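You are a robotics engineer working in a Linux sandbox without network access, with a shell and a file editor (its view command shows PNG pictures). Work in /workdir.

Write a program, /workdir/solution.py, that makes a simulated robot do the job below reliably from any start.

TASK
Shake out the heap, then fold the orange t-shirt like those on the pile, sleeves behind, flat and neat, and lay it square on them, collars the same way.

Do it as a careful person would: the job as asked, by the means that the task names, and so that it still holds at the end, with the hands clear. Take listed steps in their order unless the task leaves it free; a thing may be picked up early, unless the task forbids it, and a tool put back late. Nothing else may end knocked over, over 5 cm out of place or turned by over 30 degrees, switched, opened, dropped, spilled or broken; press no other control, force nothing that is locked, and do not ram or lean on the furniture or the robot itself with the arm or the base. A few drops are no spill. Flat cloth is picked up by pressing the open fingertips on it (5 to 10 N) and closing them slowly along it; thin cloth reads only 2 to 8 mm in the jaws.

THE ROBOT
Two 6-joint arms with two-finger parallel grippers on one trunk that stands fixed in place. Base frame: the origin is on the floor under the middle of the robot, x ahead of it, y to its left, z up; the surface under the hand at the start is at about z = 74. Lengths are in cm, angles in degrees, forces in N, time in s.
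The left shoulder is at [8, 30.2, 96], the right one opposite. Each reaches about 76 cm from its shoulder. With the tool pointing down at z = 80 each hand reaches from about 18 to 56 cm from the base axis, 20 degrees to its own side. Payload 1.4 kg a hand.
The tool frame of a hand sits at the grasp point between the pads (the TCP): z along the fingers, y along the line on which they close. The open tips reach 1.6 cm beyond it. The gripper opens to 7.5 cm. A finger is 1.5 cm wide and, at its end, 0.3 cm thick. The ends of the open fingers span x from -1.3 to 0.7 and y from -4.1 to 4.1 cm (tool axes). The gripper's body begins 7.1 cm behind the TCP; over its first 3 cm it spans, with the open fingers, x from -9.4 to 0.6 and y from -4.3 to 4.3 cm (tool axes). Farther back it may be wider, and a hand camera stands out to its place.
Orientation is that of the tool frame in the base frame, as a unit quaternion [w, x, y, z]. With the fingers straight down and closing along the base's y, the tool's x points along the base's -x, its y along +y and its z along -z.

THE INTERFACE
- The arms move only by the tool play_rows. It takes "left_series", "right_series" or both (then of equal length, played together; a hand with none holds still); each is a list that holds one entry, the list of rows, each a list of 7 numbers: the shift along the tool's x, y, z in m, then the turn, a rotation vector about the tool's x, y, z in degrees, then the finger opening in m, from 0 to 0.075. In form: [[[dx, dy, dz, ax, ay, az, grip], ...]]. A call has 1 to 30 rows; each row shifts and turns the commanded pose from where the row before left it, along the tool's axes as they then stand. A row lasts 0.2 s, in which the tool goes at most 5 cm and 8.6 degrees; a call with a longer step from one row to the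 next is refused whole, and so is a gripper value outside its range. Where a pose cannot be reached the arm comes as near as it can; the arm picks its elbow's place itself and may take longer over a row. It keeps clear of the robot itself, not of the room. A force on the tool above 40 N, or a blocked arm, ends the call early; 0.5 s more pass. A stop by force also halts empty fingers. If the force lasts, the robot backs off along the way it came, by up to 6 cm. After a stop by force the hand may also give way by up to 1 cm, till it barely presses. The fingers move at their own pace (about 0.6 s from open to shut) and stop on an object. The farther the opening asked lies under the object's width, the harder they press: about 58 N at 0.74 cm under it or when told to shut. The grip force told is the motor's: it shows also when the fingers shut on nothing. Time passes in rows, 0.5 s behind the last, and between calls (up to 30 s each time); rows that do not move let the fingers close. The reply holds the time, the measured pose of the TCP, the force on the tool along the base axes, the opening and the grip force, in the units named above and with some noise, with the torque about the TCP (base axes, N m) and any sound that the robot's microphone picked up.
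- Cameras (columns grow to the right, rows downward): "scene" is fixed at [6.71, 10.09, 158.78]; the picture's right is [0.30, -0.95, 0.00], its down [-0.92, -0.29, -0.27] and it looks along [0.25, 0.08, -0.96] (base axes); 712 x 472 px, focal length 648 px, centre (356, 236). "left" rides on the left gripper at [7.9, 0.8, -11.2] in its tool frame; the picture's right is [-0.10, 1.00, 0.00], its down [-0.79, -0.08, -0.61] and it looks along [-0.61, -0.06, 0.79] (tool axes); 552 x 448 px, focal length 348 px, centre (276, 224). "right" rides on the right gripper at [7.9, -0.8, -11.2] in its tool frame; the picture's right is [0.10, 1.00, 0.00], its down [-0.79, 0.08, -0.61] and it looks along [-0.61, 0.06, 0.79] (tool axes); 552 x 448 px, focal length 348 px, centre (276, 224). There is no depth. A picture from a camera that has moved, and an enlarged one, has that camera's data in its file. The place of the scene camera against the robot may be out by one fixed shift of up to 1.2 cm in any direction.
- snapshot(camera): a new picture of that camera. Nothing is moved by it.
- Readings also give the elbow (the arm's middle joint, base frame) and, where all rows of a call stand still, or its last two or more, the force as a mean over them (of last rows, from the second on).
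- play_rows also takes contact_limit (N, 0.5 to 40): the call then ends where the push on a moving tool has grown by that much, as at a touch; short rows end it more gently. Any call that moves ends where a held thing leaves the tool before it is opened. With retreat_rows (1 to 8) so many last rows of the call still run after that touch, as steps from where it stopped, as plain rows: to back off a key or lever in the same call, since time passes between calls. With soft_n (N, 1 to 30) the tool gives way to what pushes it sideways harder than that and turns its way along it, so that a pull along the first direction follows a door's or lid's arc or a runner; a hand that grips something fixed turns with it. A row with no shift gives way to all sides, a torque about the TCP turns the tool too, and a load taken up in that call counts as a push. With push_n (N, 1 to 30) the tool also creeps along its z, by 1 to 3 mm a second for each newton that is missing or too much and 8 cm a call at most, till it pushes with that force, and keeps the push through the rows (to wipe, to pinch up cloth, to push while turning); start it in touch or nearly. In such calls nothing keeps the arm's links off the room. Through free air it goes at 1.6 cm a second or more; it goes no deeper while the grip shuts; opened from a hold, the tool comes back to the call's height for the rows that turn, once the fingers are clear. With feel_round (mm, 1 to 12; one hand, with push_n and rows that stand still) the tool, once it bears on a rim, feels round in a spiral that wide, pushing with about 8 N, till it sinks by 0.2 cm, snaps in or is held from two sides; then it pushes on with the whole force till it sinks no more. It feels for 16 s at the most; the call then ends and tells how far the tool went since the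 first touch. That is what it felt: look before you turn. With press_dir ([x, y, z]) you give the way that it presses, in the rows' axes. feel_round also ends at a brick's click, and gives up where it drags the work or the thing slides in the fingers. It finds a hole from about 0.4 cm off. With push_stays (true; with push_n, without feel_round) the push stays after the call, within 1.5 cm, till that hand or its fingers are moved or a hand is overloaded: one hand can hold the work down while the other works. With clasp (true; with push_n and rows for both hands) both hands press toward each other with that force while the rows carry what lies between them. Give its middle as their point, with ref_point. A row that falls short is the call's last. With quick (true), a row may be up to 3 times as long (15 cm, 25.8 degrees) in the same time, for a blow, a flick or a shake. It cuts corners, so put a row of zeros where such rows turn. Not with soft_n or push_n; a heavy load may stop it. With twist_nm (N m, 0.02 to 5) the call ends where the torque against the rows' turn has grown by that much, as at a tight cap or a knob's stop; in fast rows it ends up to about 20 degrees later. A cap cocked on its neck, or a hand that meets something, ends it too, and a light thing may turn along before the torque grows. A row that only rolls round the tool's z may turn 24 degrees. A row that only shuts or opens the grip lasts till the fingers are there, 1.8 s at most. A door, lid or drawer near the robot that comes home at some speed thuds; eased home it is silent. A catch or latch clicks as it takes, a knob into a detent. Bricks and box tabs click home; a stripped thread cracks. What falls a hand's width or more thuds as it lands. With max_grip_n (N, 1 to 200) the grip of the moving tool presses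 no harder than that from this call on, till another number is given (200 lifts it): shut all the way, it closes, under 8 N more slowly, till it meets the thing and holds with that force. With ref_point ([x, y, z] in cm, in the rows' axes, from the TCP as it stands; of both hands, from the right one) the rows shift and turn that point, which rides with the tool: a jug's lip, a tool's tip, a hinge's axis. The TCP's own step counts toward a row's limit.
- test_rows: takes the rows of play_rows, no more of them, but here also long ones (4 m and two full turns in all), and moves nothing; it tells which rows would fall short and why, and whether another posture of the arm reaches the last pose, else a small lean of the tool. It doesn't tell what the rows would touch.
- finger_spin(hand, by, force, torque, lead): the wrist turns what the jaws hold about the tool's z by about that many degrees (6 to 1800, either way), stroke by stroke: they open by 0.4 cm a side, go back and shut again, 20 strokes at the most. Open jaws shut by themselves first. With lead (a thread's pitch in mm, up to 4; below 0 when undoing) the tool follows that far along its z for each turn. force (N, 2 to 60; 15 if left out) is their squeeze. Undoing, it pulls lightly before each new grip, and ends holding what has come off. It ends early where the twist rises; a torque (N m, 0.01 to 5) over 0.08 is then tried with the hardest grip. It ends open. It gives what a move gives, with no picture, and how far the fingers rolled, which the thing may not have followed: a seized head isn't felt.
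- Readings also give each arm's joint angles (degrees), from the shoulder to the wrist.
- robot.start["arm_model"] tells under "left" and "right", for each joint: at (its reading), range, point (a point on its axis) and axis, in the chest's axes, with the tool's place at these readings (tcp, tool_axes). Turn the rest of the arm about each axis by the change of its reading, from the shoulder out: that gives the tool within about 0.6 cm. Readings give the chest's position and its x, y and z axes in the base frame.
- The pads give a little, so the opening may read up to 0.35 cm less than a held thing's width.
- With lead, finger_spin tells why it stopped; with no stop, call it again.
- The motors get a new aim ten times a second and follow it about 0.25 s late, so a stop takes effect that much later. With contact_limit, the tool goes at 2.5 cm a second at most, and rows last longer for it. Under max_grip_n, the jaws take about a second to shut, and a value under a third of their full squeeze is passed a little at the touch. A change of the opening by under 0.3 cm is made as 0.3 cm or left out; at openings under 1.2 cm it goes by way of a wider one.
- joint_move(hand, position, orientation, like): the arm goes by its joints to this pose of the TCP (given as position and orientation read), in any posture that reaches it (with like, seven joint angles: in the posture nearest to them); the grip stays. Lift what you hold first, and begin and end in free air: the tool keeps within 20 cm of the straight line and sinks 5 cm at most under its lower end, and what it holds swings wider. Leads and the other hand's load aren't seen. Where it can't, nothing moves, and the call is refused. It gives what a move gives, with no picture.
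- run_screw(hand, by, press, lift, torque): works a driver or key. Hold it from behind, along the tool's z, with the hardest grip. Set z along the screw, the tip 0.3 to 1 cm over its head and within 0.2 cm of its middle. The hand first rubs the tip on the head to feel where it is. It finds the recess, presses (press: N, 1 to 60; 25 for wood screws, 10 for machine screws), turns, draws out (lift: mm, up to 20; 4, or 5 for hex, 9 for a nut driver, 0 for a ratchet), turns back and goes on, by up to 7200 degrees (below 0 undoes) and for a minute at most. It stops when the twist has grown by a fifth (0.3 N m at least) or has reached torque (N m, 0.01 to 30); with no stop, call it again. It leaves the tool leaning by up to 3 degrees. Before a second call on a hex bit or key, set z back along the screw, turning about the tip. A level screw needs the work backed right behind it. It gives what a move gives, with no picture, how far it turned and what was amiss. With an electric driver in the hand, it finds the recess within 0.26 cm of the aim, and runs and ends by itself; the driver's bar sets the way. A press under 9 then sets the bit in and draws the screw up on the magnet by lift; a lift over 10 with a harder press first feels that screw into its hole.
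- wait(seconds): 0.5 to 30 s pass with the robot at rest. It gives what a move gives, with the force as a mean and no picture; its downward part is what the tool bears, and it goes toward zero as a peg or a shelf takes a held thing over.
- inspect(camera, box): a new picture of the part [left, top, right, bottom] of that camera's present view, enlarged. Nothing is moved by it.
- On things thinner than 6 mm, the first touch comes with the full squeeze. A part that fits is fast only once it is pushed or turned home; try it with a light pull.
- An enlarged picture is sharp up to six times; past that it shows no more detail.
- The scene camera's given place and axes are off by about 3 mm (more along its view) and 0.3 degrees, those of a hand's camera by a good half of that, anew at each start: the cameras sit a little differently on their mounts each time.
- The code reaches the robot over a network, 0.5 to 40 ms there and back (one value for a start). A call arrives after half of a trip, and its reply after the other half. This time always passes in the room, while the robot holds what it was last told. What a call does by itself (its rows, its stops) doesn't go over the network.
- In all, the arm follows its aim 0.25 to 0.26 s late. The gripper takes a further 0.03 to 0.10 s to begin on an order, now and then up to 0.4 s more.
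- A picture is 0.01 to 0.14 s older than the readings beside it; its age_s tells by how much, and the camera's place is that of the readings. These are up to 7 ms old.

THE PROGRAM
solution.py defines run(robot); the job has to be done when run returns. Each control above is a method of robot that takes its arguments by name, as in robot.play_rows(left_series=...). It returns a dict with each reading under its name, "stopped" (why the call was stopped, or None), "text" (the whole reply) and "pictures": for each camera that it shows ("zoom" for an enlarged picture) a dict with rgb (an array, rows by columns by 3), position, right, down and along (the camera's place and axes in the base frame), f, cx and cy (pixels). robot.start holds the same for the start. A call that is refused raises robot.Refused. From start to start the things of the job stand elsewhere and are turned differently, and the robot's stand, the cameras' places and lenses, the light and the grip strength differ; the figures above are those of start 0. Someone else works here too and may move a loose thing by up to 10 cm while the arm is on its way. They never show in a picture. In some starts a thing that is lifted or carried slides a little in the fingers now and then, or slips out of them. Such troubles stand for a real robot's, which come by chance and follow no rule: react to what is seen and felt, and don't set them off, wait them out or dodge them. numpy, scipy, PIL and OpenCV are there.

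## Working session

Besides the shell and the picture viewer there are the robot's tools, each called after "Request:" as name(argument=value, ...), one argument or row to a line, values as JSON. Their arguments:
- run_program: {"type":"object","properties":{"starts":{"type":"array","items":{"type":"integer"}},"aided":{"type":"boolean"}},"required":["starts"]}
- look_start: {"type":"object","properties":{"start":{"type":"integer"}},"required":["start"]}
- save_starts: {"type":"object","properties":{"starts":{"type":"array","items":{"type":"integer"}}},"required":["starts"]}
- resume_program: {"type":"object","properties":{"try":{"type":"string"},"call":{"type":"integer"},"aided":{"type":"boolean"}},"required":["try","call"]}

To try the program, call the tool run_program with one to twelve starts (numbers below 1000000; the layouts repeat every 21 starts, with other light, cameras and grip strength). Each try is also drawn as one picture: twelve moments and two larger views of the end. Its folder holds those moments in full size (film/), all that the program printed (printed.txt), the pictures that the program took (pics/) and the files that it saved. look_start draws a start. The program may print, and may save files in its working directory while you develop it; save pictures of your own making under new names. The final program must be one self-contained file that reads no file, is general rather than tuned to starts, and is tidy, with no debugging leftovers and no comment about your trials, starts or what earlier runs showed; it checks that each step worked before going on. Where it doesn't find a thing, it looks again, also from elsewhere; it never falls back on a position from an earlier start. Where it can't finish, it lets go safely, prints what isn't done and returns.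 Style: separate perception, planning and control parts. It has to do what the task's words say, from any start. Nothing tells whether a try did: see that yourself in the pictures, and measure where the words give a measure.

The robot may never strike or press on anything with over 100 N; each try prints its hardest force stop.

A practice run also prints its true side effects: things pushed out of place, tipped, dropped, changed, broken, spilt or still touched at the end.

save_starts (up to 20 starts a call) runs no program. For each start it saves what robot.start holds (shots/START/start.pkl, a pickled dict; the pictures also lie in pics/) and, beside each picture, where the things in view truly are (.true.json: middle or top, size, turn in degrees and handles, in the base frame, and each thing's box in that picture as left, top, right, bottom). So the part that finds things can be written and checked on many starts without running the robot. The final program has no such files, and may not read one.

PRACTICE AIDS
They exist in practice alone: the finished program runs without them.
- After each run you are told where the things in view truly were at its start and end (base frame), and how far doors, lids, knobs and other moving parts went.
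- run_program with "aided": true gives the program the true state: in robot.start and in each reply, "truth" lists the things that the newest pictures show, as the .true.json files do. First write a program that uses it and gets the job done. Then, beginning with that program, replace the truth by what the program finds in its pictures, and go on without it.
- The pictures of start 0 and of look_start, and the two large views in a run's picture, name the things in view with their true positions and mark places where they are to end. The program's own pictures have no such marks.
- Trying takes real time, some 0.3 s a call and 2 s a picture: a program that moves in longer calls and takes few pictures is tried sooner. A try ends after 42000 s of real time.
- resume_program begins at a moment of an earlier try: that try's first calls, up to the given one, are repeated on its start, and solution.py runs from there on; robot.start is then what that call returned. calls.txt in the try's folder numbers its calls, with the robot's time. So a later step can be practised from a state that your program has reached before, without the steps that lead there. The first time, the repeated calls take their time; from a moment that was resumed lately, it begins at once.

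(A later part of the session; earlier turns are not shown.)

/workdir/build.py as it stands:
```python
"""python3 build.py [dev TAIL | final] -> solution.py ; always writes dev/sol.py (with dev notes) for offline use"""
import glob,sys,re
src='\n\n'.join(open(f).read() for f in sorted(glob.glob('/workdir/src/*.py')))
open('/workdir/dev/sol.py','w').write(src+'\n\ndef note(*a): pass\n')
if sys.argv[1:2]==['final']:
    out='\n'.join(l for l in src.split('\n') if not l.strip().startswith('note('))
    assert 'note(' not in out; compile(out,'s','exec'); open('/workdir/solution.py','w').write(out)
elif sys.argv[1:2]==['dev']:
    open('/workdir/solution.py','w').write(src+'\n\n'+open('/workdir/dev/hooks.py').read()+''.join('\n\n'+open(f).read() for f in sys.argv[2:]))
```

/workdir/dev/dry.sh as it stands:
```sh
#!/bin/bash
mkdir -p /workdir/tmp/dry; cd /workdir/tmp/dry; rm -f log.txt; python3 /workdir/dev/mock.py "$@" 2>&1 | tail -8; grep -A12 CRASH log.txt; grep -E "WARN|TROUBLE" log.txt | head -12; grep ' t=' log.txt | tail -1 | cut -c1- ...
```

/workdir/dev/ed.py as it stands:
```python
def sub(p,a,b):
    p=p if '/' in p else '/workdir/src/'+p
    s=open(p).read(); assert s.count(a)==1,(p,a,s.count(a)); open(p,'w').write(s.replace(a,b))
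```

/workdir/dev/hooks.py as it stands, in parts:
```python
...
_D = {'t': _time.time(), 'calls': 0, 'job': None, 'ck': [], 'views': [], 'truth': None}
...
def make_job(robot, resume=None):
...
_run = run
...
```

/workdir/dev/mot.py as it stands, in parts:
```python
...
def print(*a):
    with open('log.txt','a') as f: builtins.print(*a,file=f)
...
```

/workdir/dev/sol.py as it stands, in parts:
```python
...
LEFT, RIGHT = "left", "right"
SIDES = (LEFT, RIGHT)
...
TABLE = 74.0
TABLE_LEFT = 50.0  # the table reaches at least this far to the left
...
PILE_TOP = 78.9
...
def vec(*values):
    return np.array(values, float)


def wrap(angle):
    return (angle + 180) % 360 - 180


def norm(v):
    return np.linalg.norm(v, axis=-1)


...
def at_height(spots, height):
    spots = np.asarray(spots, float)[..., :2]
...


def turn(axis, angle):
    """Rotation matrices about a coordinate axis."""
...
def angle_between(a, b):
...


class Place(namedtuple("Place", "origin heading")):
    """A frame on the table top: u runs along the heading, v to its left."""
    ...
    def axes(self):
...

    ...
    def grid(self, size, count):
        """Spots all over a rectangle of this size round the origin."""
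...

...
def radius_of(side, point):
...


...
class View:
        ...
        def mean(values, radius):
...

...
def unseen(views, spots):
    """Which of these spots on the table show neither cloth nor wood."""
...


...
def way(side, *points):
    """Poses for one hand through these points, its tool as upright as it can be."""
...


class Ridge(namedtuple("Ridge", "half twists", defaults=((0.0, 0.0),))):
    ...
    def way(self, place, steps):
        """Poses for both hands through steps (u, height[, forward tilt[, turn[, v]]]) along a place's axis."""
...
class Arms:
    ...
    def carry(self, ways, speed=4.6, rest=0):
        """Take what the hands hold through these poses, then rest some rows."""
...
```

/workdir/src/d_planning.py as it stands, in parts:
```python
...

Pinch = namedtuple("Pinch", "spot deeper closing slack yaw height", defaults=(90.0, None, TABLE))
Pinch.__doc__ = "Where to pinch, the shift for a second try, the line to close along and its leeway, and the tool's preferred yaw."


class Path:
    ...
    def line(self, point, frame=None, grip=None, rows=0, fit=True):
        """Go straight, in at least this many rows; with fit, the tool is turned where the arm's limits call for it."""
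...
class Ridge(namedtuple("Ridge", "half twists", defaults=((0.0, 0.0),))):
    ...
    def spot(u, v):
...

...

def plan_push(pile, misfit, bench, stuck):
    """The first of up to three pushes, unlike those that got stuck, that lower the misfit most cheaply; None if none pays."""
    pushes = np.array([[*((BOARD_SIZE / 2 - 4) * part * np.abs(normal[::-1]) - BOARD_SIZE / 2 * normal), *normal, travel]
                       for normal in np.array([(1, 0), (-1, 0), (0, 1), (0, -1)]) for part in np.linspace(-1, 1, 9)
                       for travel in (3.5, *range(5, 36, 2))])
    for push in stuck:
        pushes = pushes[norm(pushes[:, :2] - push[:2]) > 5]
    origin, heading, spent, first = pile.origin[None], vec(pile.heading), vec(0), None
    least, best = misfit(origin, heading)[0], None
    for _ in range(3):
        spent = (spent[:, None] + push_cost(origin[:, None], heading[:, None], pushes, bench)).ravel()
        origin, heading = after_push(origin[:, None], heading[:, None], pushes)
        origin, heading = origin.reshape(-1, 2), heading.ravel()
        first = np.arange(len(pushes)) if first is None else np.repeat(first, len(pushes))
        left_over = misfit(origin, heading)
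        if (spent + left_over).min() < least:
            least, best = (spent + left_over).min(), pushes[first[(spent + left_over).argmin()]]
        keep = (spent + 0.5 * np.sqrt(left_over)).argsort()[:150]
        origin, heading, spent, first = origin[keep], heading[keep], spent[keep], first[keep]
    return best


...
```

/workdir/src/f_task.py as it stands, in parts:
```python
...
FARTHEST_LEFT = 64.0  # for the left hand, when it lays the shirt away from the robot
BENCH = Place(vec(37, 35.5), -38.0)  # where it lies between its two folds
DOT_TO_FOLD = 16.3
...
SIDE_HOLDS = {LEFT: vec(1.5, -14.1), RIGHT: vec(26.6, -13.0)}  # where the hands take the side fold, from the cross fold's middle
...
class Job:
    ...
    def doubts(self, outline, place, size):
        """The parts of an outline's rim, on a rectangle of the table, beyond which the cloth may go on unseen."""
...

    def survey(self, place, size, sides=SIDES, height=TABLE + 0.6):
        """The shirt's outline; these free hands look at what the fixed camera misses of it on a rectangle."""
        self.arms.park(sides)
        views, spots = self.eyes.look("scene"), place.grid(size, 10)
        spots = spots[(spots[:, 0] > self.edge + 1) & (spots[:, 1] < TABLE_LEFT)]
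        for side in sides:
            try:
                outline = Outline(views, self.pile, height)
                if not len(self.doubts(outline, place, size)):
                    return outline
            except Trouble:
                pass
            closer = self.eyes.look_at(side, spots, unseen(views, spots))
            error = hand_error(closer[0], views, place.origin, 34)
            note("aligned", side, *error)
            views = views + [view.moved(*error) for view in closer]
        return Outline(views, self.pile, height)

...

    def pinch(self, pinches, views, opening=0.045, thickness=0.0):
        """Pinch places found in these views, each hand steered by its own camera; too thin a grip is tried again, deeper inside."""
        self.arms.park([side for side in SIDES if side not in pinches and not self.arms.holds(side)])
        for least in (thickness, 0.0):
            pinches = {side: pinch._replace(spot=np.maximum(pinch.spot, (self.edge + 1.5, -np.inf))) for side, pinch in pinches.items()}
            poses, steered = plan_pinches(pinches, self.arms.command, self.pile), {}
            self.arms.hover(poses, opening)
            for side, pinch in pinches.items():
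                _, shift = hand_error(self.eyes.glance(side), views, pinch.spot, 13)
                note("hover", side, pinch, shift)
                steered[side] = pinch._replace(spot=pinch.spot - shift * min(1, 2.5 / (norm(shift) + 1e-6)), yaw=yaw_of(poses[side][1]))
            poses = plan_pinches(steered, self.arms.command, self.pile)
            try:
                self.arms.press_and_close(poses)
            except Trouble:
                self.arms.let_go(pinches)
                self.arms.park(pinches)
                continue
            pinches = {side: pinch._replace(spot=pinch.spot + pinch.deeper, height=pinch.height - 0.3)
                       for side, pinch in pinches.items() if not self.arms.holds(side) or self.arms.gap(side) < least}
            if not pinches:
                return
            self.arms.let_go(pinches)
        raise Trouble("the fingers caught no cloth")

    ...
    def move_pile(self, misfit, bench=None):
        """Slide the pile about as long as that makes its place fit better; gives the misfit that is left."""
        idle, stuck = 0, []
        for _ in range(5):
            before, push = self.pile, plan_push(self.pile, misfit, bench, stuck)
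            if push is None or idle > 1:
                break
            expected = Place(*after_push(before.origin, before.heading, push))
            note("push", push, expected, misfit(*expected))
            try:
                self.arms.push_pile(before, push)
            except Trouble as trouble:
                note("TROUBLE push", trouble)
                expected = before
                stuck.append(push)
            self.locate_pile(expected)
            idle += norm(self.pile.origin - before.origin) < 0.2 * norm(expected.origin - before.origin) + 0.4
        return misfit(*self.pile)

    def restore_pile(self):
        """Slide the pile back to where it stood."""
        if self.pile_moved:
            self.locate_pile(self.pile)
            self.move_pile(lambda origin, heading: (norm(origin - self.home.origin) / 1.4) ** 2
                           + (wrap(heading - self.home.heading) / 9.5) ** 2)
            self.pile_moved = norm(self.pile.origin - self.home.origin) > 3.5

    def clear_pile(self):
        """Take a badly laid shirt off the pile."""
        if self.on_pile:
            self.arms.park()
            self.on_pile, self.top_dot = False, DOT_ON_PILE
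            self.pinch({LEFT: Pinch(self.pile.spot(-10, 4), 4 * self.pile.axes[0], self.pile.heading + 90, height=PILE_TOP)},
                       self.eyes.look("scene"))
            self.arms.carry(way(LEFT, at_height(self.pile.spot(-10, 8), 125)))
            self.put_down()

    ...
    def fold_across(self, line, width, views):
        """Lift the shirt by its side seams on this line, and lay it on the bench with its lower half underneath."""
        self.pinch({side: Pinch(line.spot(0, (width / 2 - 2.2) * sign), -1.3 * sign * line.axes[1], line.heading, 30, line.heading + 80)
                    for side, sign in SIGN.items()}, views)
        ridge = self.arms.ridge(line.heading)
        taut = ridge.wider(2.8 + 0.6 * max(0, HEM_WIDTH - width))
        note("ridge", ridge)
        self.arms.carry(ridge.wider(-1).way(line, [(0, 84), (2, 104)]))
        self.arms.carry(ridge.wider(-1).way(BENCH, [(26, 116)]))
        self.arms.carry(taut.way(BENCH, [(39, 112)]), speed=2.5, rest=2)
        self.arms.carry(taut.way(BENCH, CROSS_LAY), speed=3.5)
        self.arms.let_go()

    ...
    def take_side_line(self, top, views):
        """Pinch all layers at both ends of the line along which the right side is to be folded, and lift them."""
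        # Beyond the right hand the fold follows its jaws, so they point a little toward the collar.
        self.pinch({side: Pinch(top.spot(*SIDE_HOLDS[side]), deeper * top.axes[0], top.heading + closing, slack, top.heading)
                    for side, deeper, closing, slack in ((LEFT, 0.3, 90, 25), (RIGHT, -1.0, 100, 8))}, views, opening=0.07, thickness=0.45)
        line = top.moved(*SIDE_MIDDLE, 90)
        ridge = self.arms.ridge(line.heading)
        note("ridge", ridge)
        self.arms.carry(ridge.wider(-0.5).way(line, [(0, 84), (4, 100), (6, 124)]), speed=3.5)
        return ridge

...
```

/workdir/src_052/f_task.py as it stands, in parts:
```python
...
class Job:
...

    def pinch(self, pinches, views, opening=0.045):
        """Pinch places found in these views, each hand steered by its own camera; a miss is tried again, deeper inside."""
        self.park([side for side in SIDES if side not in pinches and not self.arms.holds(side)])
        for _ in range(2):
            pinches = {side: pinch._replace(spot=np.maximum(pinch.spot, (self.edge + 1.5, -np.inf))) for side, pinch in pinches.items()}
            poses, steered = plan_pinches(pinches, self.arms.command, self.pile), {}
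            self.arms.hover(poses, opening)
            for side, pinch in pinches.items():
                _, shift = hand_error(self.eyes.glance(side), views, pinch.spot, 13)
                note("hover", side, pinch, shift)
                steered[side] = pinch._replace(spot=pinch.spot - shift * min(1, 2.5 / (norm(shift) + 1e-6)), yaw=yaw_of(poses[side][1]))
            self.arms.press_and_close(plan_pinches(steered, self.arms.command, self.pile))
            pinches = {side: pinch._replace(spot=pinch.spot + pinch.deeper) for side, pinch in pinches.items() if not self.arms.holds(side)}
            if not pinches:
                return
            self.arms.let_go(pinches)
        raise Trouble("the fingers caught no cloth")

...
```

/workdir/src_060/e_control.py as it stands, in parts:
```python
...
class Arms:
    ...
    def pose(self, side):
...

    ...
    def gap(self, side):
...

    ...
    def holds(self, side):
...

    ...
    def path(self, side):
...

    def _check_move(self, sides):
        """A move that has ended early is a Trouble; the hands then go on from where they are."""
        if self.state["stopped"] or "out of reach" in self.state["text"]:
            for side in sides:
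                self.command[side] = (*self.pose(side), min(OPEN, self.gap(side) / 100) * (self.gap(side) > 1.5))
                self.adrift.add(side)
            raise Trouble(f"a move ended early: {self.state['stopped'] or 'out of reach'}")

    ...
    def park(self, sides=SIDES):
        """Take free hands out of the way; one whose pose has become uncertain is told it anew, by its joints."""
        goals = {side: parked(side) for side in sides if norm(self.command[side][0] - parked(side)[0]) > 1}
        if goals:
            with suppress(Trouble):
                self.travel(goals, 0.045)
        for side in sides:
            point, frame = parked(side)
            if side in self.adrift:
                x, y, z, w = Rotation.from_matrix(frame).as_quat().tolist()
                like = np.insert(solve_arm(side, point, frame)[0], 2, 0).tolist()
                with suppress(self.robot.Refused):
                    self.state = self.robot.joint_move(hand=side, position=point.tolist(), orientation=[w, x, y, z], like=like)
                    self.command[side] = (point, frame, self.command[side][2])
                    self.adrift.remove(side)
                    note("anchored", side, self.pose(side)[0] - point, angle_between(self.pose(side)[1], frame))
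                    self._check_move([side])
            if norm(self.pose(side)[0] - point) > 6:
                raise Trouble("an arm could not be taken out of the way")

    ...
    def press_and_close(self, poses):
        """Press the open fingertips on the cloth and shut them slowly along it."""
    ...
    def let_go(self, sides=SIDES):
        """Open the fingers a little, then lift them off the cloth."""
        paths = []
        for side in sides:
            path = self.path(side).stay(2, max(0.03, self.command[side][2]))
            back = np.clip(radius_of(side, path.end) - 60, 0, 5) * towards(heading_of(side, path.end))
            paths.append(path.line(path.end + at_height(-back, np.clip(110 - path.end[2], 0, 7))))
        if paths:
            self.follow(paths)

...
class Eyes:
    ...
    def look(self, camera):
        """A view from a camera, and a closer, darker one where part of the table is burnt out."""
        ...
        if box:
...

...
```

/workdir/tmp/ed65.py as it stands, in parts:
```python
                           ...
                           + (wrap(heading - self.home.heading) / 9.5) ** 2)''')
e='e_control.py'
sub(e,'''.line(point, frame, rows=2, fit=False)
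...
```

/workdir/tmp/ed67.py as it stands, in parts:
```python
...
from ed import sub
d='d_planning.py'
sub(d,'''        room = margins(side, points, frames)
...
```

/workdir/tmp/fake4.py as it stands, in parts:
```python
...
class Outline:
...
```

```bash
cd /workdir && cat src/c_shirt.py
```

```text
HALO = 0.3  # how far an outline lies outside the cloth's true edge
# The flat shirt's corners, as (distance from the hem, distance to the left of its middle).
HALF_SHIRT = np.array([(0, 0), (0, 23.2), (40, 23.2), (40.5, 26), (54, 33.5), (61.5, 22), (67, 8), (65.5, 0)], float)
SHIRT = np.vstack([HALF_SHIRT, HALF_SHIRT[-2::-1] * (1, -1)])
HEM_ENDS, SLEEVE_TIPS = ({side: HALF_SHIRT[corner] * (1, SIGN[side]) for side in SIDES} for corner in (1, 4))
LIKELY_HOLDS = np.array([*HEM_ENDS.values(), *SLEEVE_TIPS.values(), *SHIRT[6:9]])


def near_edge(views):
    """How far ahead the table begins in front of the robot."""
    points = at_height(np.stack(np.mgrid[8:32:0.5, -8:44:2], -1), TABLE)
    cloth, wood, grey = sum(view.evidence(points) for view in views)
    return np.median(points[np.cumsum(cloth + wood - grey, 0).argmin(0), 0, 0])


def find_dot(views, near, height):
    """The middle of the pale disc that is printed on the shirt's chest, from the first view that shows it near this spot."""
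    offsets = np.stack(np.mgrid[-32:33, -32:33], -1) * 0.5
    points, radius = at_height(near + offsets, height), norm(offsets[22:-22, 22:-22])
    core, whole, ring = (np.float32(part / part.sum()) for part in (radius < 2.4, radius < 3, (radius > 3.5) & (radius < 4.8)))
    for view in views:
        blue, cloth, free = (view.sample(image, points) for image in (np.log(view.rgb[..., 2] + 14), view.cloth, view.free))
        inside, round_it = (cv2.filter2D(blue * free, -1, part) / (cv2.filter2D(free, -1, part) + 1e-3) for part in (core, ring))
        score = ((inside - round_it) * (cv2.filter2D(cloth, -1, ring) > 0.4) * (cv2.filter2D(free, -1, core) > 0.6)
                 * (view.steepness(points) > 0.45) * (norm(offsets) < 11))
        note("dot", score.max(), points.reshape(-1, 3)[score.argmax()])
        if score.max() > 0.55 and cv2.filter2D(free, -1, whole).flat[score.argmax()] > 0.88:
            return points[score > 0.85 * score.max()].mean(0)[:2]
    return None


def knit_heading(view, near, height):
    """The way in which the knit's ribs, and so the shirt's length, run round a place; None if they don't show."""
    offsets = np.stack(np.mgrid[-60:61, -60:61], -1) * 0.2
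    points = at_height(near.origin + offsets, height)
    weight = (cv2.erode(view.sample(view.cloth, points), np.ones((5, 5))) > 0.6) * ramp(norm(offsets), 12, 6)
    shade = view.sample(view.shade, points)
    spectrum = np.abs(np.fft.fft2(np.clip(shade - blur(shade, 4), -0.04, 0.04) * weight, (1024, 1024)))
    headings = near.heading + np.arange(-25, 25.1, 0.5)
    waves = towards(headings + 90)[..., None] / np.arange(1.1, 1.45, 0.02) * 0.2 * 1024
    strength = spectrum[tuple(waves.round().astype(int))].max(1)
    note("knit", headings[strength.argmax()], strength.max() / (np.median(strength) + 1e-9))
    return headings[strength.argmax()] if strength.max() > 4 * np.median(strength) else None


def straight_line(along, across):
    """Offset and slant of the line that most of these points follow, and how far they stray from it."""
    fit = least_squares(lambda p: across - p[0] - p[1] * along, (np.median(across), 0.0), loss="cauchy", f_scale=0.5)
    return fit.x[0], np.degrees(np.arctan(fit.x[1])), np.percentile(np.abs(fit.fun), 85)


class Outline:
    """The patch that the loose shirt covers, seen from above at some height."""

    def __init__(self, views, pile, height=TABLE + 0.6):
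        points, self.views = at_height(GRID, height), views
        cloth, wood, grey = sum(view.evidence(points) * (view.off_pile(points, pile, FOLDED_SIZE + 2.5, BOARD_TOP, PILE_TOP) > 0)
                                for view in views)
        mask = np.uint8((cloth + wood > 0.15) & (blur(cloth - wood - 0.3 * grey, 0.3 / CELL) > 0))
        mask = cv2.morphologyEx(cv2.morphologyEx(mask, cv2.MORPH_OPEN, disc(0.75)), cv2.MORPH_CLOSE, disc(0.75))
        labels, count = ndimage.label(mask)
        sizes = np.bincount(labels[(GRID[..., 0] > 16) & (GRID[..., 0] < 75)], minlength=count + 1)[1:]
        if not count or sizes.max() * CELL ** 2 < 40:
            raise Trouble("the shirt is not in sight")
        mask = ndimage.binary_fill_holes(labels == sizes.argmax() + 1)
        rim = tuple(max(cv2.findContours(np.uint8(mask), cv2.RETR_EXTERNAL, cv2.CHAIN_APPROX_NONE)[0], key=len)[:, 0].T[::-1])
        self.spots, self.rim, self.votes = GRID[mask], GRID[rim], (cloth - wood) / (cloth + wood + 0.1)
        self.by_table = cv2.dilate(np.uint8((wood > 0.15) & ~mask), disc(1.5))[rim] > 0

    def inward(self, spot, radius=6.0):
        """The direction in which the cloth lies from a spot on its rim."""
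        return unit(self.spots[norm(self.spots - spot) < radius].mean(0) - spot)

    def tip(self, direction, near=None):
        """The point of the cloth that juts out farthest in a direction; with near, within a hand's breadth of that."""
        rim = self.rim if near is None else self.rim[norm(self.rim - near) < 9]
        if not len(rim):
            raise Trouble("a corner of the shirt is not where it was put")
        reach = rim @ direction
        front = rim[reach > reach.max() - 0.4]
        return front[norm(front - np.median(front, 0)).argmin()]

    def hem(self):
        """The two ends, left one first, of a straight edge of the hem's length that faces the robot, or None."""
        front = self.rim[self.rim[:, 0] < self.rim[:, 0].min() + 24]
        best, least = None, 1.0
        for slant in range(-30, 31, 5):
            place = Place(vec(0, 0), slant)
            u, v = place.local(front).T
            near = u < u.min() + 9
            left, right = (front[near][(SIGN[side] * 0.8 * v - u)[near].argmax()] for side in SIDES)
            place, width = Place((left + right) / 2, bearing(left - right) - 90), norm(left - right)
            u, v = place.local(self.spots).T
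            edge = np.array([u[np.abs(v - part * width) < 1].min(initial=9) for part in np.linspace(-0.45, 0.45, 15)])
            body = np.mean([np.ptp(v[np.abs(u - depth) < 0.5]) if (np.abs(u - depth) < 0.5).any() else 0 for depth in (5, 10)])
            misfit = max(abs(width - 44) / 7, np.abs(edge).max() / 4.5, abs(body - width) / 8, abs(place.heading) / 25)
            if misfit < least:
                best, least = (left, right), misfit
        note("hem", best, least)
        return best

    def ends(self, place, lines):
        """Where the cloth begins and ends along a place's axis, on lines at these distances to its left."""
        u, v = place.local(self.spots).T
        strips = [u[np.abs(v - line) < 0.5] for line in lines]
        if not all(len(strip) for strip in strips):
            raise Trouble("the shirt does not lie where it was put")
        return np.array([(strip.min() + HALO, strip.max() - HALO) for strip in strips]).T

    def sides(self, place, lines):
        """The cloth's right and left edges on lines across a place's axis."""
        return self.ends(place.moved(angle=90), -np.asarray(lines))

    def body(self, place):
        """For a shirt spread out from this place: its frame at the middle of the hem, and its width if it lies flat."""
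        lines = np.arange(5.0, 33)
        for _ in range(2):
            right, left = self.sides(place, lines)
            offset, slant, _ = straight_line(lines, (left + right) / 2)
            place = place.moved(0, offset, slant)
        hem = self.ends(place, np.linspace(-18, 18, 13))[0]
        right, left = self.sides(place, lines)
        width = np.median((left - right)[-9:])
        note("body", place, width, np.percentile(left - right, 15), np.round(hem, 1), np.round(right[::3], 1), np.round(left[::3], 1))
        flat = -2.6 < width - HEM_WIDTH < 6 and np.percentile(left - right, 15) > HEM_WIDTH - 5 and np.ptp(np.sort(hem)[2:-2]) < 4.5
        return place.moved(np.median(hem), np.median((left + right)[-9:]) / 2), width if flat else None

    def top_half(self, place):
        """For a shirt folded across: its frame, from the fold toward the collar, its length, and its right and left edges."""
        lines = np.linspace(-18, 18, 19)
        offset, slant, stray = straight_line(lines, self.ends(place, lines)[0])
        place = place.moved(offset, 0, -slant)
        right, left = np.median(self.sides(place, np.arange(2.0, 6)), 1)
        far = self.ends(place, lines)[1]
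        note("top", place, stray, right, left, np.round(far, 1))
        return place, far[3:-3].max(), right, left


def shirt_rim(step):
    """Points all round the flat shirt, about this far apart."""
    return np.vstack([np.linspace(a, b, max(1, round(norm(b - a) / step)), endpoint=False) for a, b in zip(SHIRT, SHIRT[1:])])


def draped(points, left, right):
    """Where points of the shirt hang (up, left) from the middle between two that are held, and in which of the two layers."""
    along, offsets = unit(left - right), points - (left + right) / 2
    across, depth = (offsets * along).sum(-1), offsets[..., 1] * along[..., 0] - offsets[..., 0] * along[..., 1]
    beyond = np.maximum(np.abs(across) - norm(left - right) / 2, 0)
    return np.stack([-np.hypot(depth, 0.8 * beyond), across - 0.6 * np.sign(across) * beyond], -1), depth > 0


class Drape:
    """Which two points of its rim the shirt hung from, doubled, before it was laid down with its ridge heading for top.

    The shirt's left is taken to be the side that the left hand holds.
    """

    def __init__(self, outline, top, span):
        cells = GRID[::4, ::4]
        votes = outline.votes[::4, ::4] * (np.abs(cells[..., 0] - 38.5) < 21)
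        behind, holds = np.cumsum(votes[::-1], 0)[::-1], shirt_rim(4)
        left, right = holds[np.array(np.nonzero((holds[:, 1:] >= 0) & (np.abs(norm(holds[:, None] - holds) - span - 5) < 9)))]
        rims = np.round(draped(shirt_rim(0.7), left[:, None], right[:, None])[0]).astype(int)
        fronts = np.zeros((len(left), 101), int)
        np.minimum.at(fronts, (np.arange(len(left))[:, None], rims[..., 1] + 50), rims[..., 0])
        shifts = np.stack(np.mgrid[-14:13, -6:7:2], -1).reshape(-1, 2)
        x, y = np.round(top - cells[0, 0] + shifts).astype(int).T[..., None]
        covered = behind[np.clip(x + fronts[:, None], 0, len(behind) - 1), np.clip(y + np.arange(-50, 51), 0, behind.shape[1] - 1)]
        odd = 0.5 * (norm(left - right) - span - 3) ** 2 + 3 * sum(norm(hold[:, None] - LIKELY_HOLDS).min(1) for hold in (left, right))
        score = covered.sum(-1) - odd[:, None] - shifts ** 2 @ (0.6, 1.0)
        best, shift = np.unravel_index(score.argmax(), score.shape)
        self.held, self.top = {LEFT: left[best], RIGHT: right[best]}, top + shifts[shift]
        self.by_shoulders = min(left[best, 0], right[best, 0]) > 36 and right[best, 1] < 0 < left[best, 1]
        note("drape", left[best], right[best], shifts[shift], self.by_shoulders)

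    def spot(self, points):
        """Where these points of the shirt lie on the table."""
        return self.top + draped(points, *self.held.values())[0]

    def lies_free(self, point):
        """Whether a point of the shirt lies well clear of the other layer."""
        rim = shirt_rim(1)
        other = self.spot(rim[draped(rim, *self.held.values())[1] != draped(point, *self.held.values())[1]])
        return len(other) < 3 or cv2.pointPolygonTest(cv2.convexHull(np.float32(other)), self.spot(point).tolist(), True) < -3
```

```bash
cd /workdir && ls runs/060_start148 | head -30; head -c 1800 runs/060_start148/calls.txt; ls runs/060_start148/pics | head; cat runs/060_start148/pics/$(ls runs/060_start148/pics | grep json | sed -n 5p)
```

```text
calls.txt
ck.pkl
film
film.png
log.txt
pics
printed.txt
solution.py
views.pkl
1 2.6 s play_rows
2 2.6 s snapshot
3 5.1 s play_rows
4 5.1 s snapshot
5 7.1 s play_rows
6 9.4 s play_rows
7 9.4 s snapshot
8 13.0 s play_rows
9 13.0 s snapshot
10 17.3 s play_rows
11 20.4 s play_rows
12 21.9 s play_rows
13 25.3 s play_rows
14 25.3 s snapshot
15 28.6 s play_rows
16 28.6 s snapshot
17 32.4 s play_rows
18 34.5 s play_rows
19 35.8 s play_rows
20 37.8 s play_rows
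21 39.6 s play_rows
22 41.1 s play_rows
23 44.2 s play_rows
24 44.2 s snapshot
25 47.1 s play_rows
26 47.1 s snapshot
27 50.9 s play_rows
28 53.9 s play_rows
29 54.8 s play_rows
30 55.7 s play_rows
31 56.5 s play_rows
32 57.8 s play_rows
33 58.5 s play_rows
34 60.7 s play_rows
35 64.5 s play_rows
36 64.5 s snapshot
37 66.1 s play_rows
38 68.2 s play_rows
39 68.2 s snapshot
40 70.1 s play_rows
41 70.1 s snapshot
42 73.9 s play_rows
43 77.0 s play_rows
44 77.8 s play_rows
45 78.5 s play_rows
46 79.4 s play_rows
47 80.5 s play_rows
48 82.4 s play_rows
49 86.4 s play_rows
50 86.4 s snapshot
51 88.1 s play_rows
52 90.4 s play_rows
53 90.4 s snapshot
54 93.5 s play_rows
55 93.5 s snapshot
56 93.6 s snapshot
57 97.5 s play_rows
58 100.5 s play_rows
59 102.0 s play_rows
60 103.2 s play_rows
61 103.9 s play_rows
62 106.3 s play_rows
63 109.6 s play_rows
64 111.8 s play_rows
65 113.1 s play_rows
66 115.2 s play_rows
67 115.2 s snapshot
68 118.2 s play_rows
69 118.2 s snapshot
70 120.5 s play_rows
71 120.5 s snapshot
72 122.9 s play_rows
73 122.9 s snapshot
74 126.9 s play_rows
75 129.5 s play_rows
76 131.0 s play_rows
77 134.2 s play_rows
78 134.2 s snapshot
79 137.3 s play_rows
80 137.3 s snapshot
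81 141.1 s play_rows
82 144.2 s play_rows
83 145.0 s play_rows
84 145.8 s play_rows
85 146.5 s play_rows
86 147.3 s play_rows
87 149.1 s play_rows
88 153.6 s play_rows
89 153.6 s snapshot
90 155.2 s play_rows
91 15000_left.json
000_left.png
000_right.json
000_right.png
000_scene.json
000_scene.png
002_scene.json
002_scene.png
004_right.json
004_right.png
{"position": [31.92, -54.25, 119.12], "right": [-0.913, 0.278, -0.2985], "down": [0.0806, 0.8404, 0.536], "along": [0.3999, 0.4652, -0.7897], "f": 348.1, "cx": 276.0, "cy": 224.0, "age_s": 0.047}
```

```bash
cd /workdir && cat > tmp/ed68.py <<'EOF'
import sys; sys.path.insert(0,'/workdir/dev')
from ed import sub
# 1
sub('e_control.py','''        """A move that has ended early is a Trouble; the hands then go on from where they are."""
        if self.state["stopped"] or "out of reach" in self.state["text"]:
            for side in sides:
''','''        """A move that has ended early is a Trouble; the hands then go on from where they are."""
        if self.state["stopped"] or "out of reach" in self.state["text"]:
            for side in SIDES if self.state["stopped"] else sides:
''')
sub('e_control.py','''            if side in self.adrift:
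                x, y, z, w''','''            if side in self.adrift or angle_between(self.pose(side)[1], frame) > 4.5:
                x, y, z, w''')
sub('e_control.py','self.adrift.remove(side)','self.adrift.discard(side)')
# 2
sub('e_control.py','np.clip(radius_of(side, path.end) - 60, 0, 5)','np.clip(radius_of(side, path.end) - 60, 1.2, 5)')
# 3
sub('d_planning.py','''Pinch = namedtuple("Pinch", "spot deeper closing slack yaw height", defaults=(90.0, None, TABLE))
Pinch.__doc__ = "Where to pinch, the shift for a second try, the line to close along and its leeway, and the tool's preferred yaw."
''','''Pinch = namedtuple("Pinch", "spot deeper closing slack yaw height thickness", defaults=(90.0, None, TABLE, 0.0))
Pinch.__doc__ = """Where to pinch, the shift for another try, the line to close along and its leeway, the tool's preferred yaw,
the height of what lies under the cloth, and how thick a grip on all its layers is at least."""
''')
sub('f_task.py','''    def pinch(self, pinches, views, opening=0.045, thickness=0.0):
        """Pinch places found in these views, each hand steered by its own camera; too thin a grip is tried again, deeper inside."""
        self.arms.park([side for side in SIDES if side not in pinches and not self.arms.holds(side)])
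        for least in (thickness, 0.0):
''','''    def pinch(self, pinches, views, opening=0.045):
        """Pinch places found in these views, each hand steered by its own camera.

        Too thin a grip is tried again, wider and deeper inside; then with the hand rocked, in case only one finger bears on the cloth.
        """
        self.arms.park([side for side in SIDES if side not in pinches and not self.arms.holds(side)])
        for rock in (0, 0, 4, -4):
''')
sub('f_task.py','''                self.arms.press_and_close(poses)
''','''                self.arms.press_and_close({side: (point, frame @ turn(0, rock)) for side, (point, frame) in poses.items()})
''')
sub('f_task.py','''            pinches = {side: pinch._replace(spot=pinch.spot + pinch.deeper, height=pinch.height - 0.3)
                       for side, pinch in pinches.items() if not self.arms.holds(side) or self.arms.gap(side) < least}
            if not pinches:
                return
            self.arms.let_go(pinches)
''','''            pinches = {side: pinch._replace(spot=pinch.spot + pinch.deeper, deeper=pinch.deeper / 2, thickness=0.0)
                       for side, pinch in pinches.items() if not self.arms.holds(side) or self.arms.gap(side) < pinch.thickness}
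            if not pinches:
                return
            self.arms.let_go(pinches)
            opening = 0.07
''')
sub('f_task.py','-1.3 * sign * line.axes[1]','-0.5 * sign * line.axes[1]')
sub('f_task.py','''        self.pinch({side: Pinch(top.spot(*SIDE_HOLDS[side]), deeper * top.axes[0], top.heading + closing, slack, top.heading)
                    for side, deeper, closing, slack in ((LEFT, 0.3, 90, 25), (RIGHT, -1.0, 100, 8))}, views, opening=0.07, thickness=0.45)
''','''        self.pinch({side: Pinch(top.spot(*SIDE_HOLDS[side]), deeper * top.axes[0], top.heading + closing, slack, top.heading, thickness=least)
                    for side, deeper, closing, slack, least in ((LEFT, 0.3, 90, 25, 0.25), (RIGHT, -1.0, 100, 8, 0.45))}, views, 0.07)
''')
# 4
sub('f_task.py','Place(vec(37, 35.5), -38.0)','Place(vec(36.6, 34.9), -38.0)')
# 6
sub('f_task.py','''            self.move_pile(lambda origin, heading: (norm(origin - self.home.origin) / 1.4) ** 2
                           + (wrap(heading - self.home.heading) / 9.5) ** 2)
            self.pile_moved = norm(self.pile.origin - self.home.origin) > 3.5
''','''            self.move_pile(lambda origin, heading: displacement(origin, heading, self.home))
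            self.pile_moved = norm(self.pile.origin - self.home.origin) > 4.3
''')
sub('d_planning.py','''def plan_push(pile''','''def displacement(origin, heading, home):
    """How much it matters that a pile at these places is not at home."""
    distance = norm(origin - home.origin)
    return (distance / 1.4) ** 2 + 10 * np.maximum(distance - 3, 0) ** 2 + (wrap(heading - home.heading) / 9.5) ** 2


def plan_push(pile''')
# 7
sub('f_task.py','''        views, spots = self.eyes.look("scene"), place.grid(size, 10)
        spots = spots[(spots[:, 0] > self.edge + 1) & (spots[:, 1] < TABLE_LEFT)]
        for side in sides:
            try:
                outline = Outline(views, self.pile, height)
                if not len(self.doubts(outline, place, size)):
                    return outline
            except Trouble:
                pass
''','''        views, spots = self.eyes.look("scene"), np.clip(place.grid(size, 10), (self.edge + 1, -np.inf), (np.inf, TABLE_LEFT))
        for side in sides:
            with suppress(Trouble):
                outline = Outline(views, self.pile, height)
                if not len(self.doubts(outline, place, size)) and unseen(views, spots).mean() < 0.9:
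                    return outline
''')
EOF
python3 tmp/ed68.py && python3 build.py && echo ok; cat tmp/fake4.py | head -80; cat dev/dry.sh
```

```text
ok
_S={'pile':Place(*true_pile(START)),'spans':[55,76,62,43,69,76,62,43,43],'dots':[None,1],'hem':[1,1,1],'held':[((54,33.5),(0,23.2)),((54,33.5),(0,23.2)),((0,23.2),(54,-33.5)),((54,33.5),(54,-33.5)),((0,23.2),(66,0)),((0,23.2),(66,0)),((0,23.2),(54,-33.5)),((54,33.5),(54,-33.5)),((54,33.5),(54,-33.5))],'err':[vec(1.5,-2,4)]}
find_pile=lambda views,guess,search:(guess or _S['pile'],1.0)
hand_error=lambda *a:(vec(0,0,0),vec(1.2,-.8))
overhang=lambda *a:0
def _taut(self,ridge,place,h):
    r=Ridge(_S['spans'].pop(0)/2); self.carry(r.way(place,[(0,h)])); return r
Arms.tauten=_taut
class Outline:
    def __init__(s,views,pile,height=0):
        a=np.radians(np.arange(0,360,10)); s.rim=s.spots=vec(42,12)+12*np.stack([np.cos(a),np.sin(a)],1); s.by_table=np.ones(36,bool)&(START%2==1); s.views=views
    def tip(s,d,near=None): return near if near is not None else vec(33,22 if len(_S['spans'])%2 else 8) if d[0]<-.9 else vec(34,0)+10*d*vec(0,1)*(d[1]>0)
    def inward(s,spot): return unit(vec(50,16)-spot) if abs(spot[1])>.1 else vec(0,1)
    def hem(s): return (vec(31,39),vec(32,-6)) if _S['hem'].pop(0) else None
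    def body(s,place): return place,46.4
    def top_half(s,place): return place.moved(-2.5),36.5,-23,23
def find_dot(views,near,h):
    if _S['dots'] and _S['dots'].pop(0) is None: return None
    return near+vec(2.7,0)*(h<74.5)
knit_heading=lambda v,near,h: near.heading+(_S['err'].pop()[2] if h>80 and _S['err'] else 0)

def _drape(s,outline,top,span):
    l,r=map(np.array,_S['held'].pop(0)); s.held={LEFT:l,RIGHT:r}; s.top=top; s.by_shoulders=min(l[0],r[0])>36; note('drape',l,r,top)
Drape.__init__=_drape
#!/bin/bash
mkdir -p /workdir/tmp/dry; cd /workdir/tmp/dry; rm -f log.txt; python3 /workdir/dev/mock.py "$@" 2>&1 | tail -8; grep -A12 CRASH log.txt; grep -E "WARN|TROUBLE" log.txt | head -12; grep ' t=' log.txt | tail -1 | cut -c1-60
```

```bash
cd /workdir && cat > tmp/ed69.py <<'EOF'
import sys; sys.path.insert(0,'/workdir/dev')
from ed import sub
sub('f_task.py','''            self.pinch({LEFT: Pinch(self.pile.spot(-10, 4), 4 * self.pile.axes[0], self.pile.heading + 90, height=PILE_TOP)},
                       self.eyes.look("scene"))
            self.arms.carry(way(LEFT, at_height(self.pile.spot(-10, 8), 125)))
''','''            self.pinch({RIGHT: Pinch(self.pile.spot(-10, 4), 4 * self.pile.axes[0], self.pile.heading + 90, height=PILE_TOP)},
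                       self.eyes.look("scene"))
            self.arms.carry(way(RIGHT, at_height(self.pile.spot(-10, 4), 132)))
''')
sub('f_task.py','''        except Trouble as trouble:
            print("This go failed:", trouble)
''','''        except (Trouble, ValueError, IndexError) as trouble:
            print("This go failed:", trouble)
''')
EOF
python3 tmp/ed69.py && python3 build.py
grep -h "travel<park" runs/060_start*/log.txt | grep -oE " [0-9]+d " | sort | uniq -c
```

```text
      2  0d 
    106  1d 
    186  2d 
     93  3d 
     14  4d 
      9  5d 
      8  6d 
      2  7d 
      1  9d 
```

```bash
cd /workdir && cat > dev/t_un.py <<'EOF'
TIME_ALLOWED = 950.0
_Job = Job
def go(robot):
    global Job
    job = make_job(robot); _D['limit'] = TIME_ALLOWED + 0
    Job = lambda robot: job
    _run(robot)
EOF
python3 build.py dev dev/t_un.py; for s in 3 18 10; do bash dev/dry.sh $s /workdir/tmp/fake4.py; done; python3 tmp/rc2.py q | tail -30
```

```text
#156 [travel<park<tidy_up] 0s t=260.7 | r [ 18.2 -53.  100. 
#226 [travel<park<tidy_up] 0s t=318.2 | r [ 18.2 -53.  100. 
#175 [travel<park<tidy_up] 0s t=284.2 | r [ 18.2 -53.  100. 
rows [17.8 12.4 10.1 39.   4. ]
bad margin [0 0 0 0 0] of 30
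dq>25 [0 0 0 0 0]
clear<1.5 [1 0 0 0 0] [1.3 8.  3.5 2.9 1.9]
```

```bash
cd /workdir && grep -h "anchored" runs/060_start*/log.txt runs/059_start*/log.txt| head -20; grep "travel<park" runs/060_start*/log.txt | grep -E " [5-9]d " | cut -c1-200
```

```text
   anchored left [-0.2 -0.1 -0.2] 0.51
   anchored left [-0.   0.3  0.2] 1.07
   anchored right [ 0.3 -0.3  0.1] 0.67
   anchored left [ 0.3  0.3 -0.7] 1.01
   anchored right [-0.1 -0.2  0.2] 1.71
   anchored left [ 0.5  0.1 -0.7] 1.09
   anchored right [ 0.4 -0.4  0.4] 2.17
   anchored left [ 0.1  0.3 -0.1] 0.82
   anchored right [ 0.2 -0.2 -0.3] 0.64
   anchored left [-0.1  0.3  0. ] 1.1
   anchored right [ 0.1 -0.6 -0. ] 1.02
runs/060_start139/log.txt:#105 [travel<park<fit_pile] 1s t=176.4 | r [ 19.4 -53.2 100. ] e[ 1.2 -0.2  0. ] 5d F[-2  3 -2] g4.52
runs/060_start140/log.txt:#182 [travel<park<fit_pile] 1s t=311.8 | r [ 18.7 -53.4 100.1] e[ 0.5 -0.4  0.1] 6d F[-2  3 -2] g4.51
runs/060_start140/log.txt:#238 [travel<park<tidy_up] 2s t=401.9 | r [ 18.6 -53.3 100.2] e[ 0.4 -0.4  0.2] 6d F[-1 -1  0] g4.49
runs/060_start141/log.txt:#281 [travel<park<fit_pile] 1s t=479.1 | r [ 18.8 -53.2 100.4] e[ 0.6 -0.3  0.4] 7d F[-2  3 -2] g4.44
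runs/060_start142/log.txt:#7 [travel<park<put_down] 1s t=7.7 | l [ 18.   53.  100.6] e[-0.2  0.1  0.6] 1d F[0 0 1] g4.51 | r [ 18.6 -52.8  99.8] e[ 0.4  0.1 -0.2] 5d F[ 2 -4  3] g4.51
runs/060_start142/log.txt:#215 [travel<park<put_down] 34s t=364.6 | l [ 18.1  53.  100.7] e[-0.1  0.   0.7] 1d F[1 0 2] g4.56 | r [ 17.  -53.8  99. ] e[-1.2 -0.8 -1. ] 7d F[ 0 -3  2] g4.49
runs/060_start142/log.txt:#225 [travel<park<fit_pile] 2s t=380.0 | r [ 16.9 -53.1  98.8] e[-1.3 -0.1 -1.2] 6d F[ 1 -4  2] g4.45
runs/060_start142/log.txt:#236 [travel<park<fit_pile] 2s t=396.2 | r [ 16.8 -52.6  98.9] e[-1.4  0.3 -1.1] 6d F[ 1 -4  2] g4.54
runs/060_start142/log.txt:#240 [travel<park<pick_up] 3s t=400.8 | r [ 17.4 -52.5  99.5] e[-0.8  0.4 -0.5] 9d F[-1 -1  1] g4.45
runs/060_start143/log.txt:#196 [travel<park<fit_pile] 1s t=333.6 | r [ 19.  -53.6 100.2] e[ 0.8 -0.6  0.2] 6d F[-2  3 -2] g4.51
runs/060_start144/log.txt:#211 [travel<park<fit_pile] 1s t=344.5 | r [ 19.1 -53.1 100.4] e[ 0.9 -0.1  0.4] 6d F[-2  2 -2] g4.52
runs/060_start144/log.txt:#215 [travel<park<survey] 3s t=349.0 | r [ 18.4 -53.3  99.8] e[ 0.1 -0.3 -0.2] 5d F[ 2 -5  1] g4.45
runs/060_start145/log.txt:#6 [travel<park<put_down] 1s t=6.9 | l [ 18.1  53.1 100.5] e[-0.2  0.1  0.5] 1d F[-2  0  1] g4.5 | r [ 18.8 -53.3 100.5] e[ 0.5 -0.3  0.5] 5d F[ 0 -1  2] g4.5
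runs/060_start145/log.txt:#98 [travel<park<fit_pile] 1s t=158.5 | r [ 19.1 -53.6 100.2] e[ 0.8 -0.6  0.3] 5d F[-2  3 -1] g4.52
runs/060_start146/log.txt:#175 [travel<park<fit_pile] 1s t=291.5 | r [ 18.9 -53.2 100.2] e[ 0.7 -0.2  0.2] 5d F[-1  3 -2] g4.53
runs/060_start147/log.txt:#169 [travel<park<fit_pile] 1s t=291.8 | r [ 19.2 -53.5 100.7] e[ 1.  -0.6  0.7] 6d F[-2  3 -1] g4.46
runs/060_start147/log.txt:#391 [travel<park<fit_pile] 1s t=660.5 | r [ 18.7 -53.4 100.7] e[ 0.5 -0.5  0.7] 6d F[-3  4 -1] g4.53
runs/060_start147/log.txt:#427 [travel<park<put_down] 1s t=719.3 | l [ 18.   52.7 100.1] e[-0.2 -0.2  0.1] 1d F[0 1 1] g4.46 | r [ 18.5 -53.3 100. ] e[ 0.3 -0.4  0. ] 5d F[ 2 -4  1] g4.51
runs/060_start149/log.txt:#176 [travel<park<put_down] 34s t=310.1 | l [18.6 52.3 95.9] e[ 0.4 -0.7 -4.1] 4d F[2 3 2] g4.5 | r [ 17.9 -54.4 100.1] e[-0.3 -1.4  0.1] 5d F[ 0 -3  2] g4.5
runs/060_start149/log.txt:#483 [travel<park<put_down] 14s t=838.5 | l [19.  52.2 96.5] e[ 0.8 -0.7 -3.5] 3d F[2 4 1] g4.46 | r [ 18.6 -54.5 100.7] e[ 0.4 -1.6  0.7] 5d F[ 2 -3  2] g4.46
```

```bash
cd /workdir && rm -rf src_061 && cp -r src src_061 && python3 build.py dev dev/t_un.py && cp solution.py tmp/sol061.py && df -h /workdir | tail -1
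```

```text
/dev/vda        252G  3.3G   78G   5% /
```

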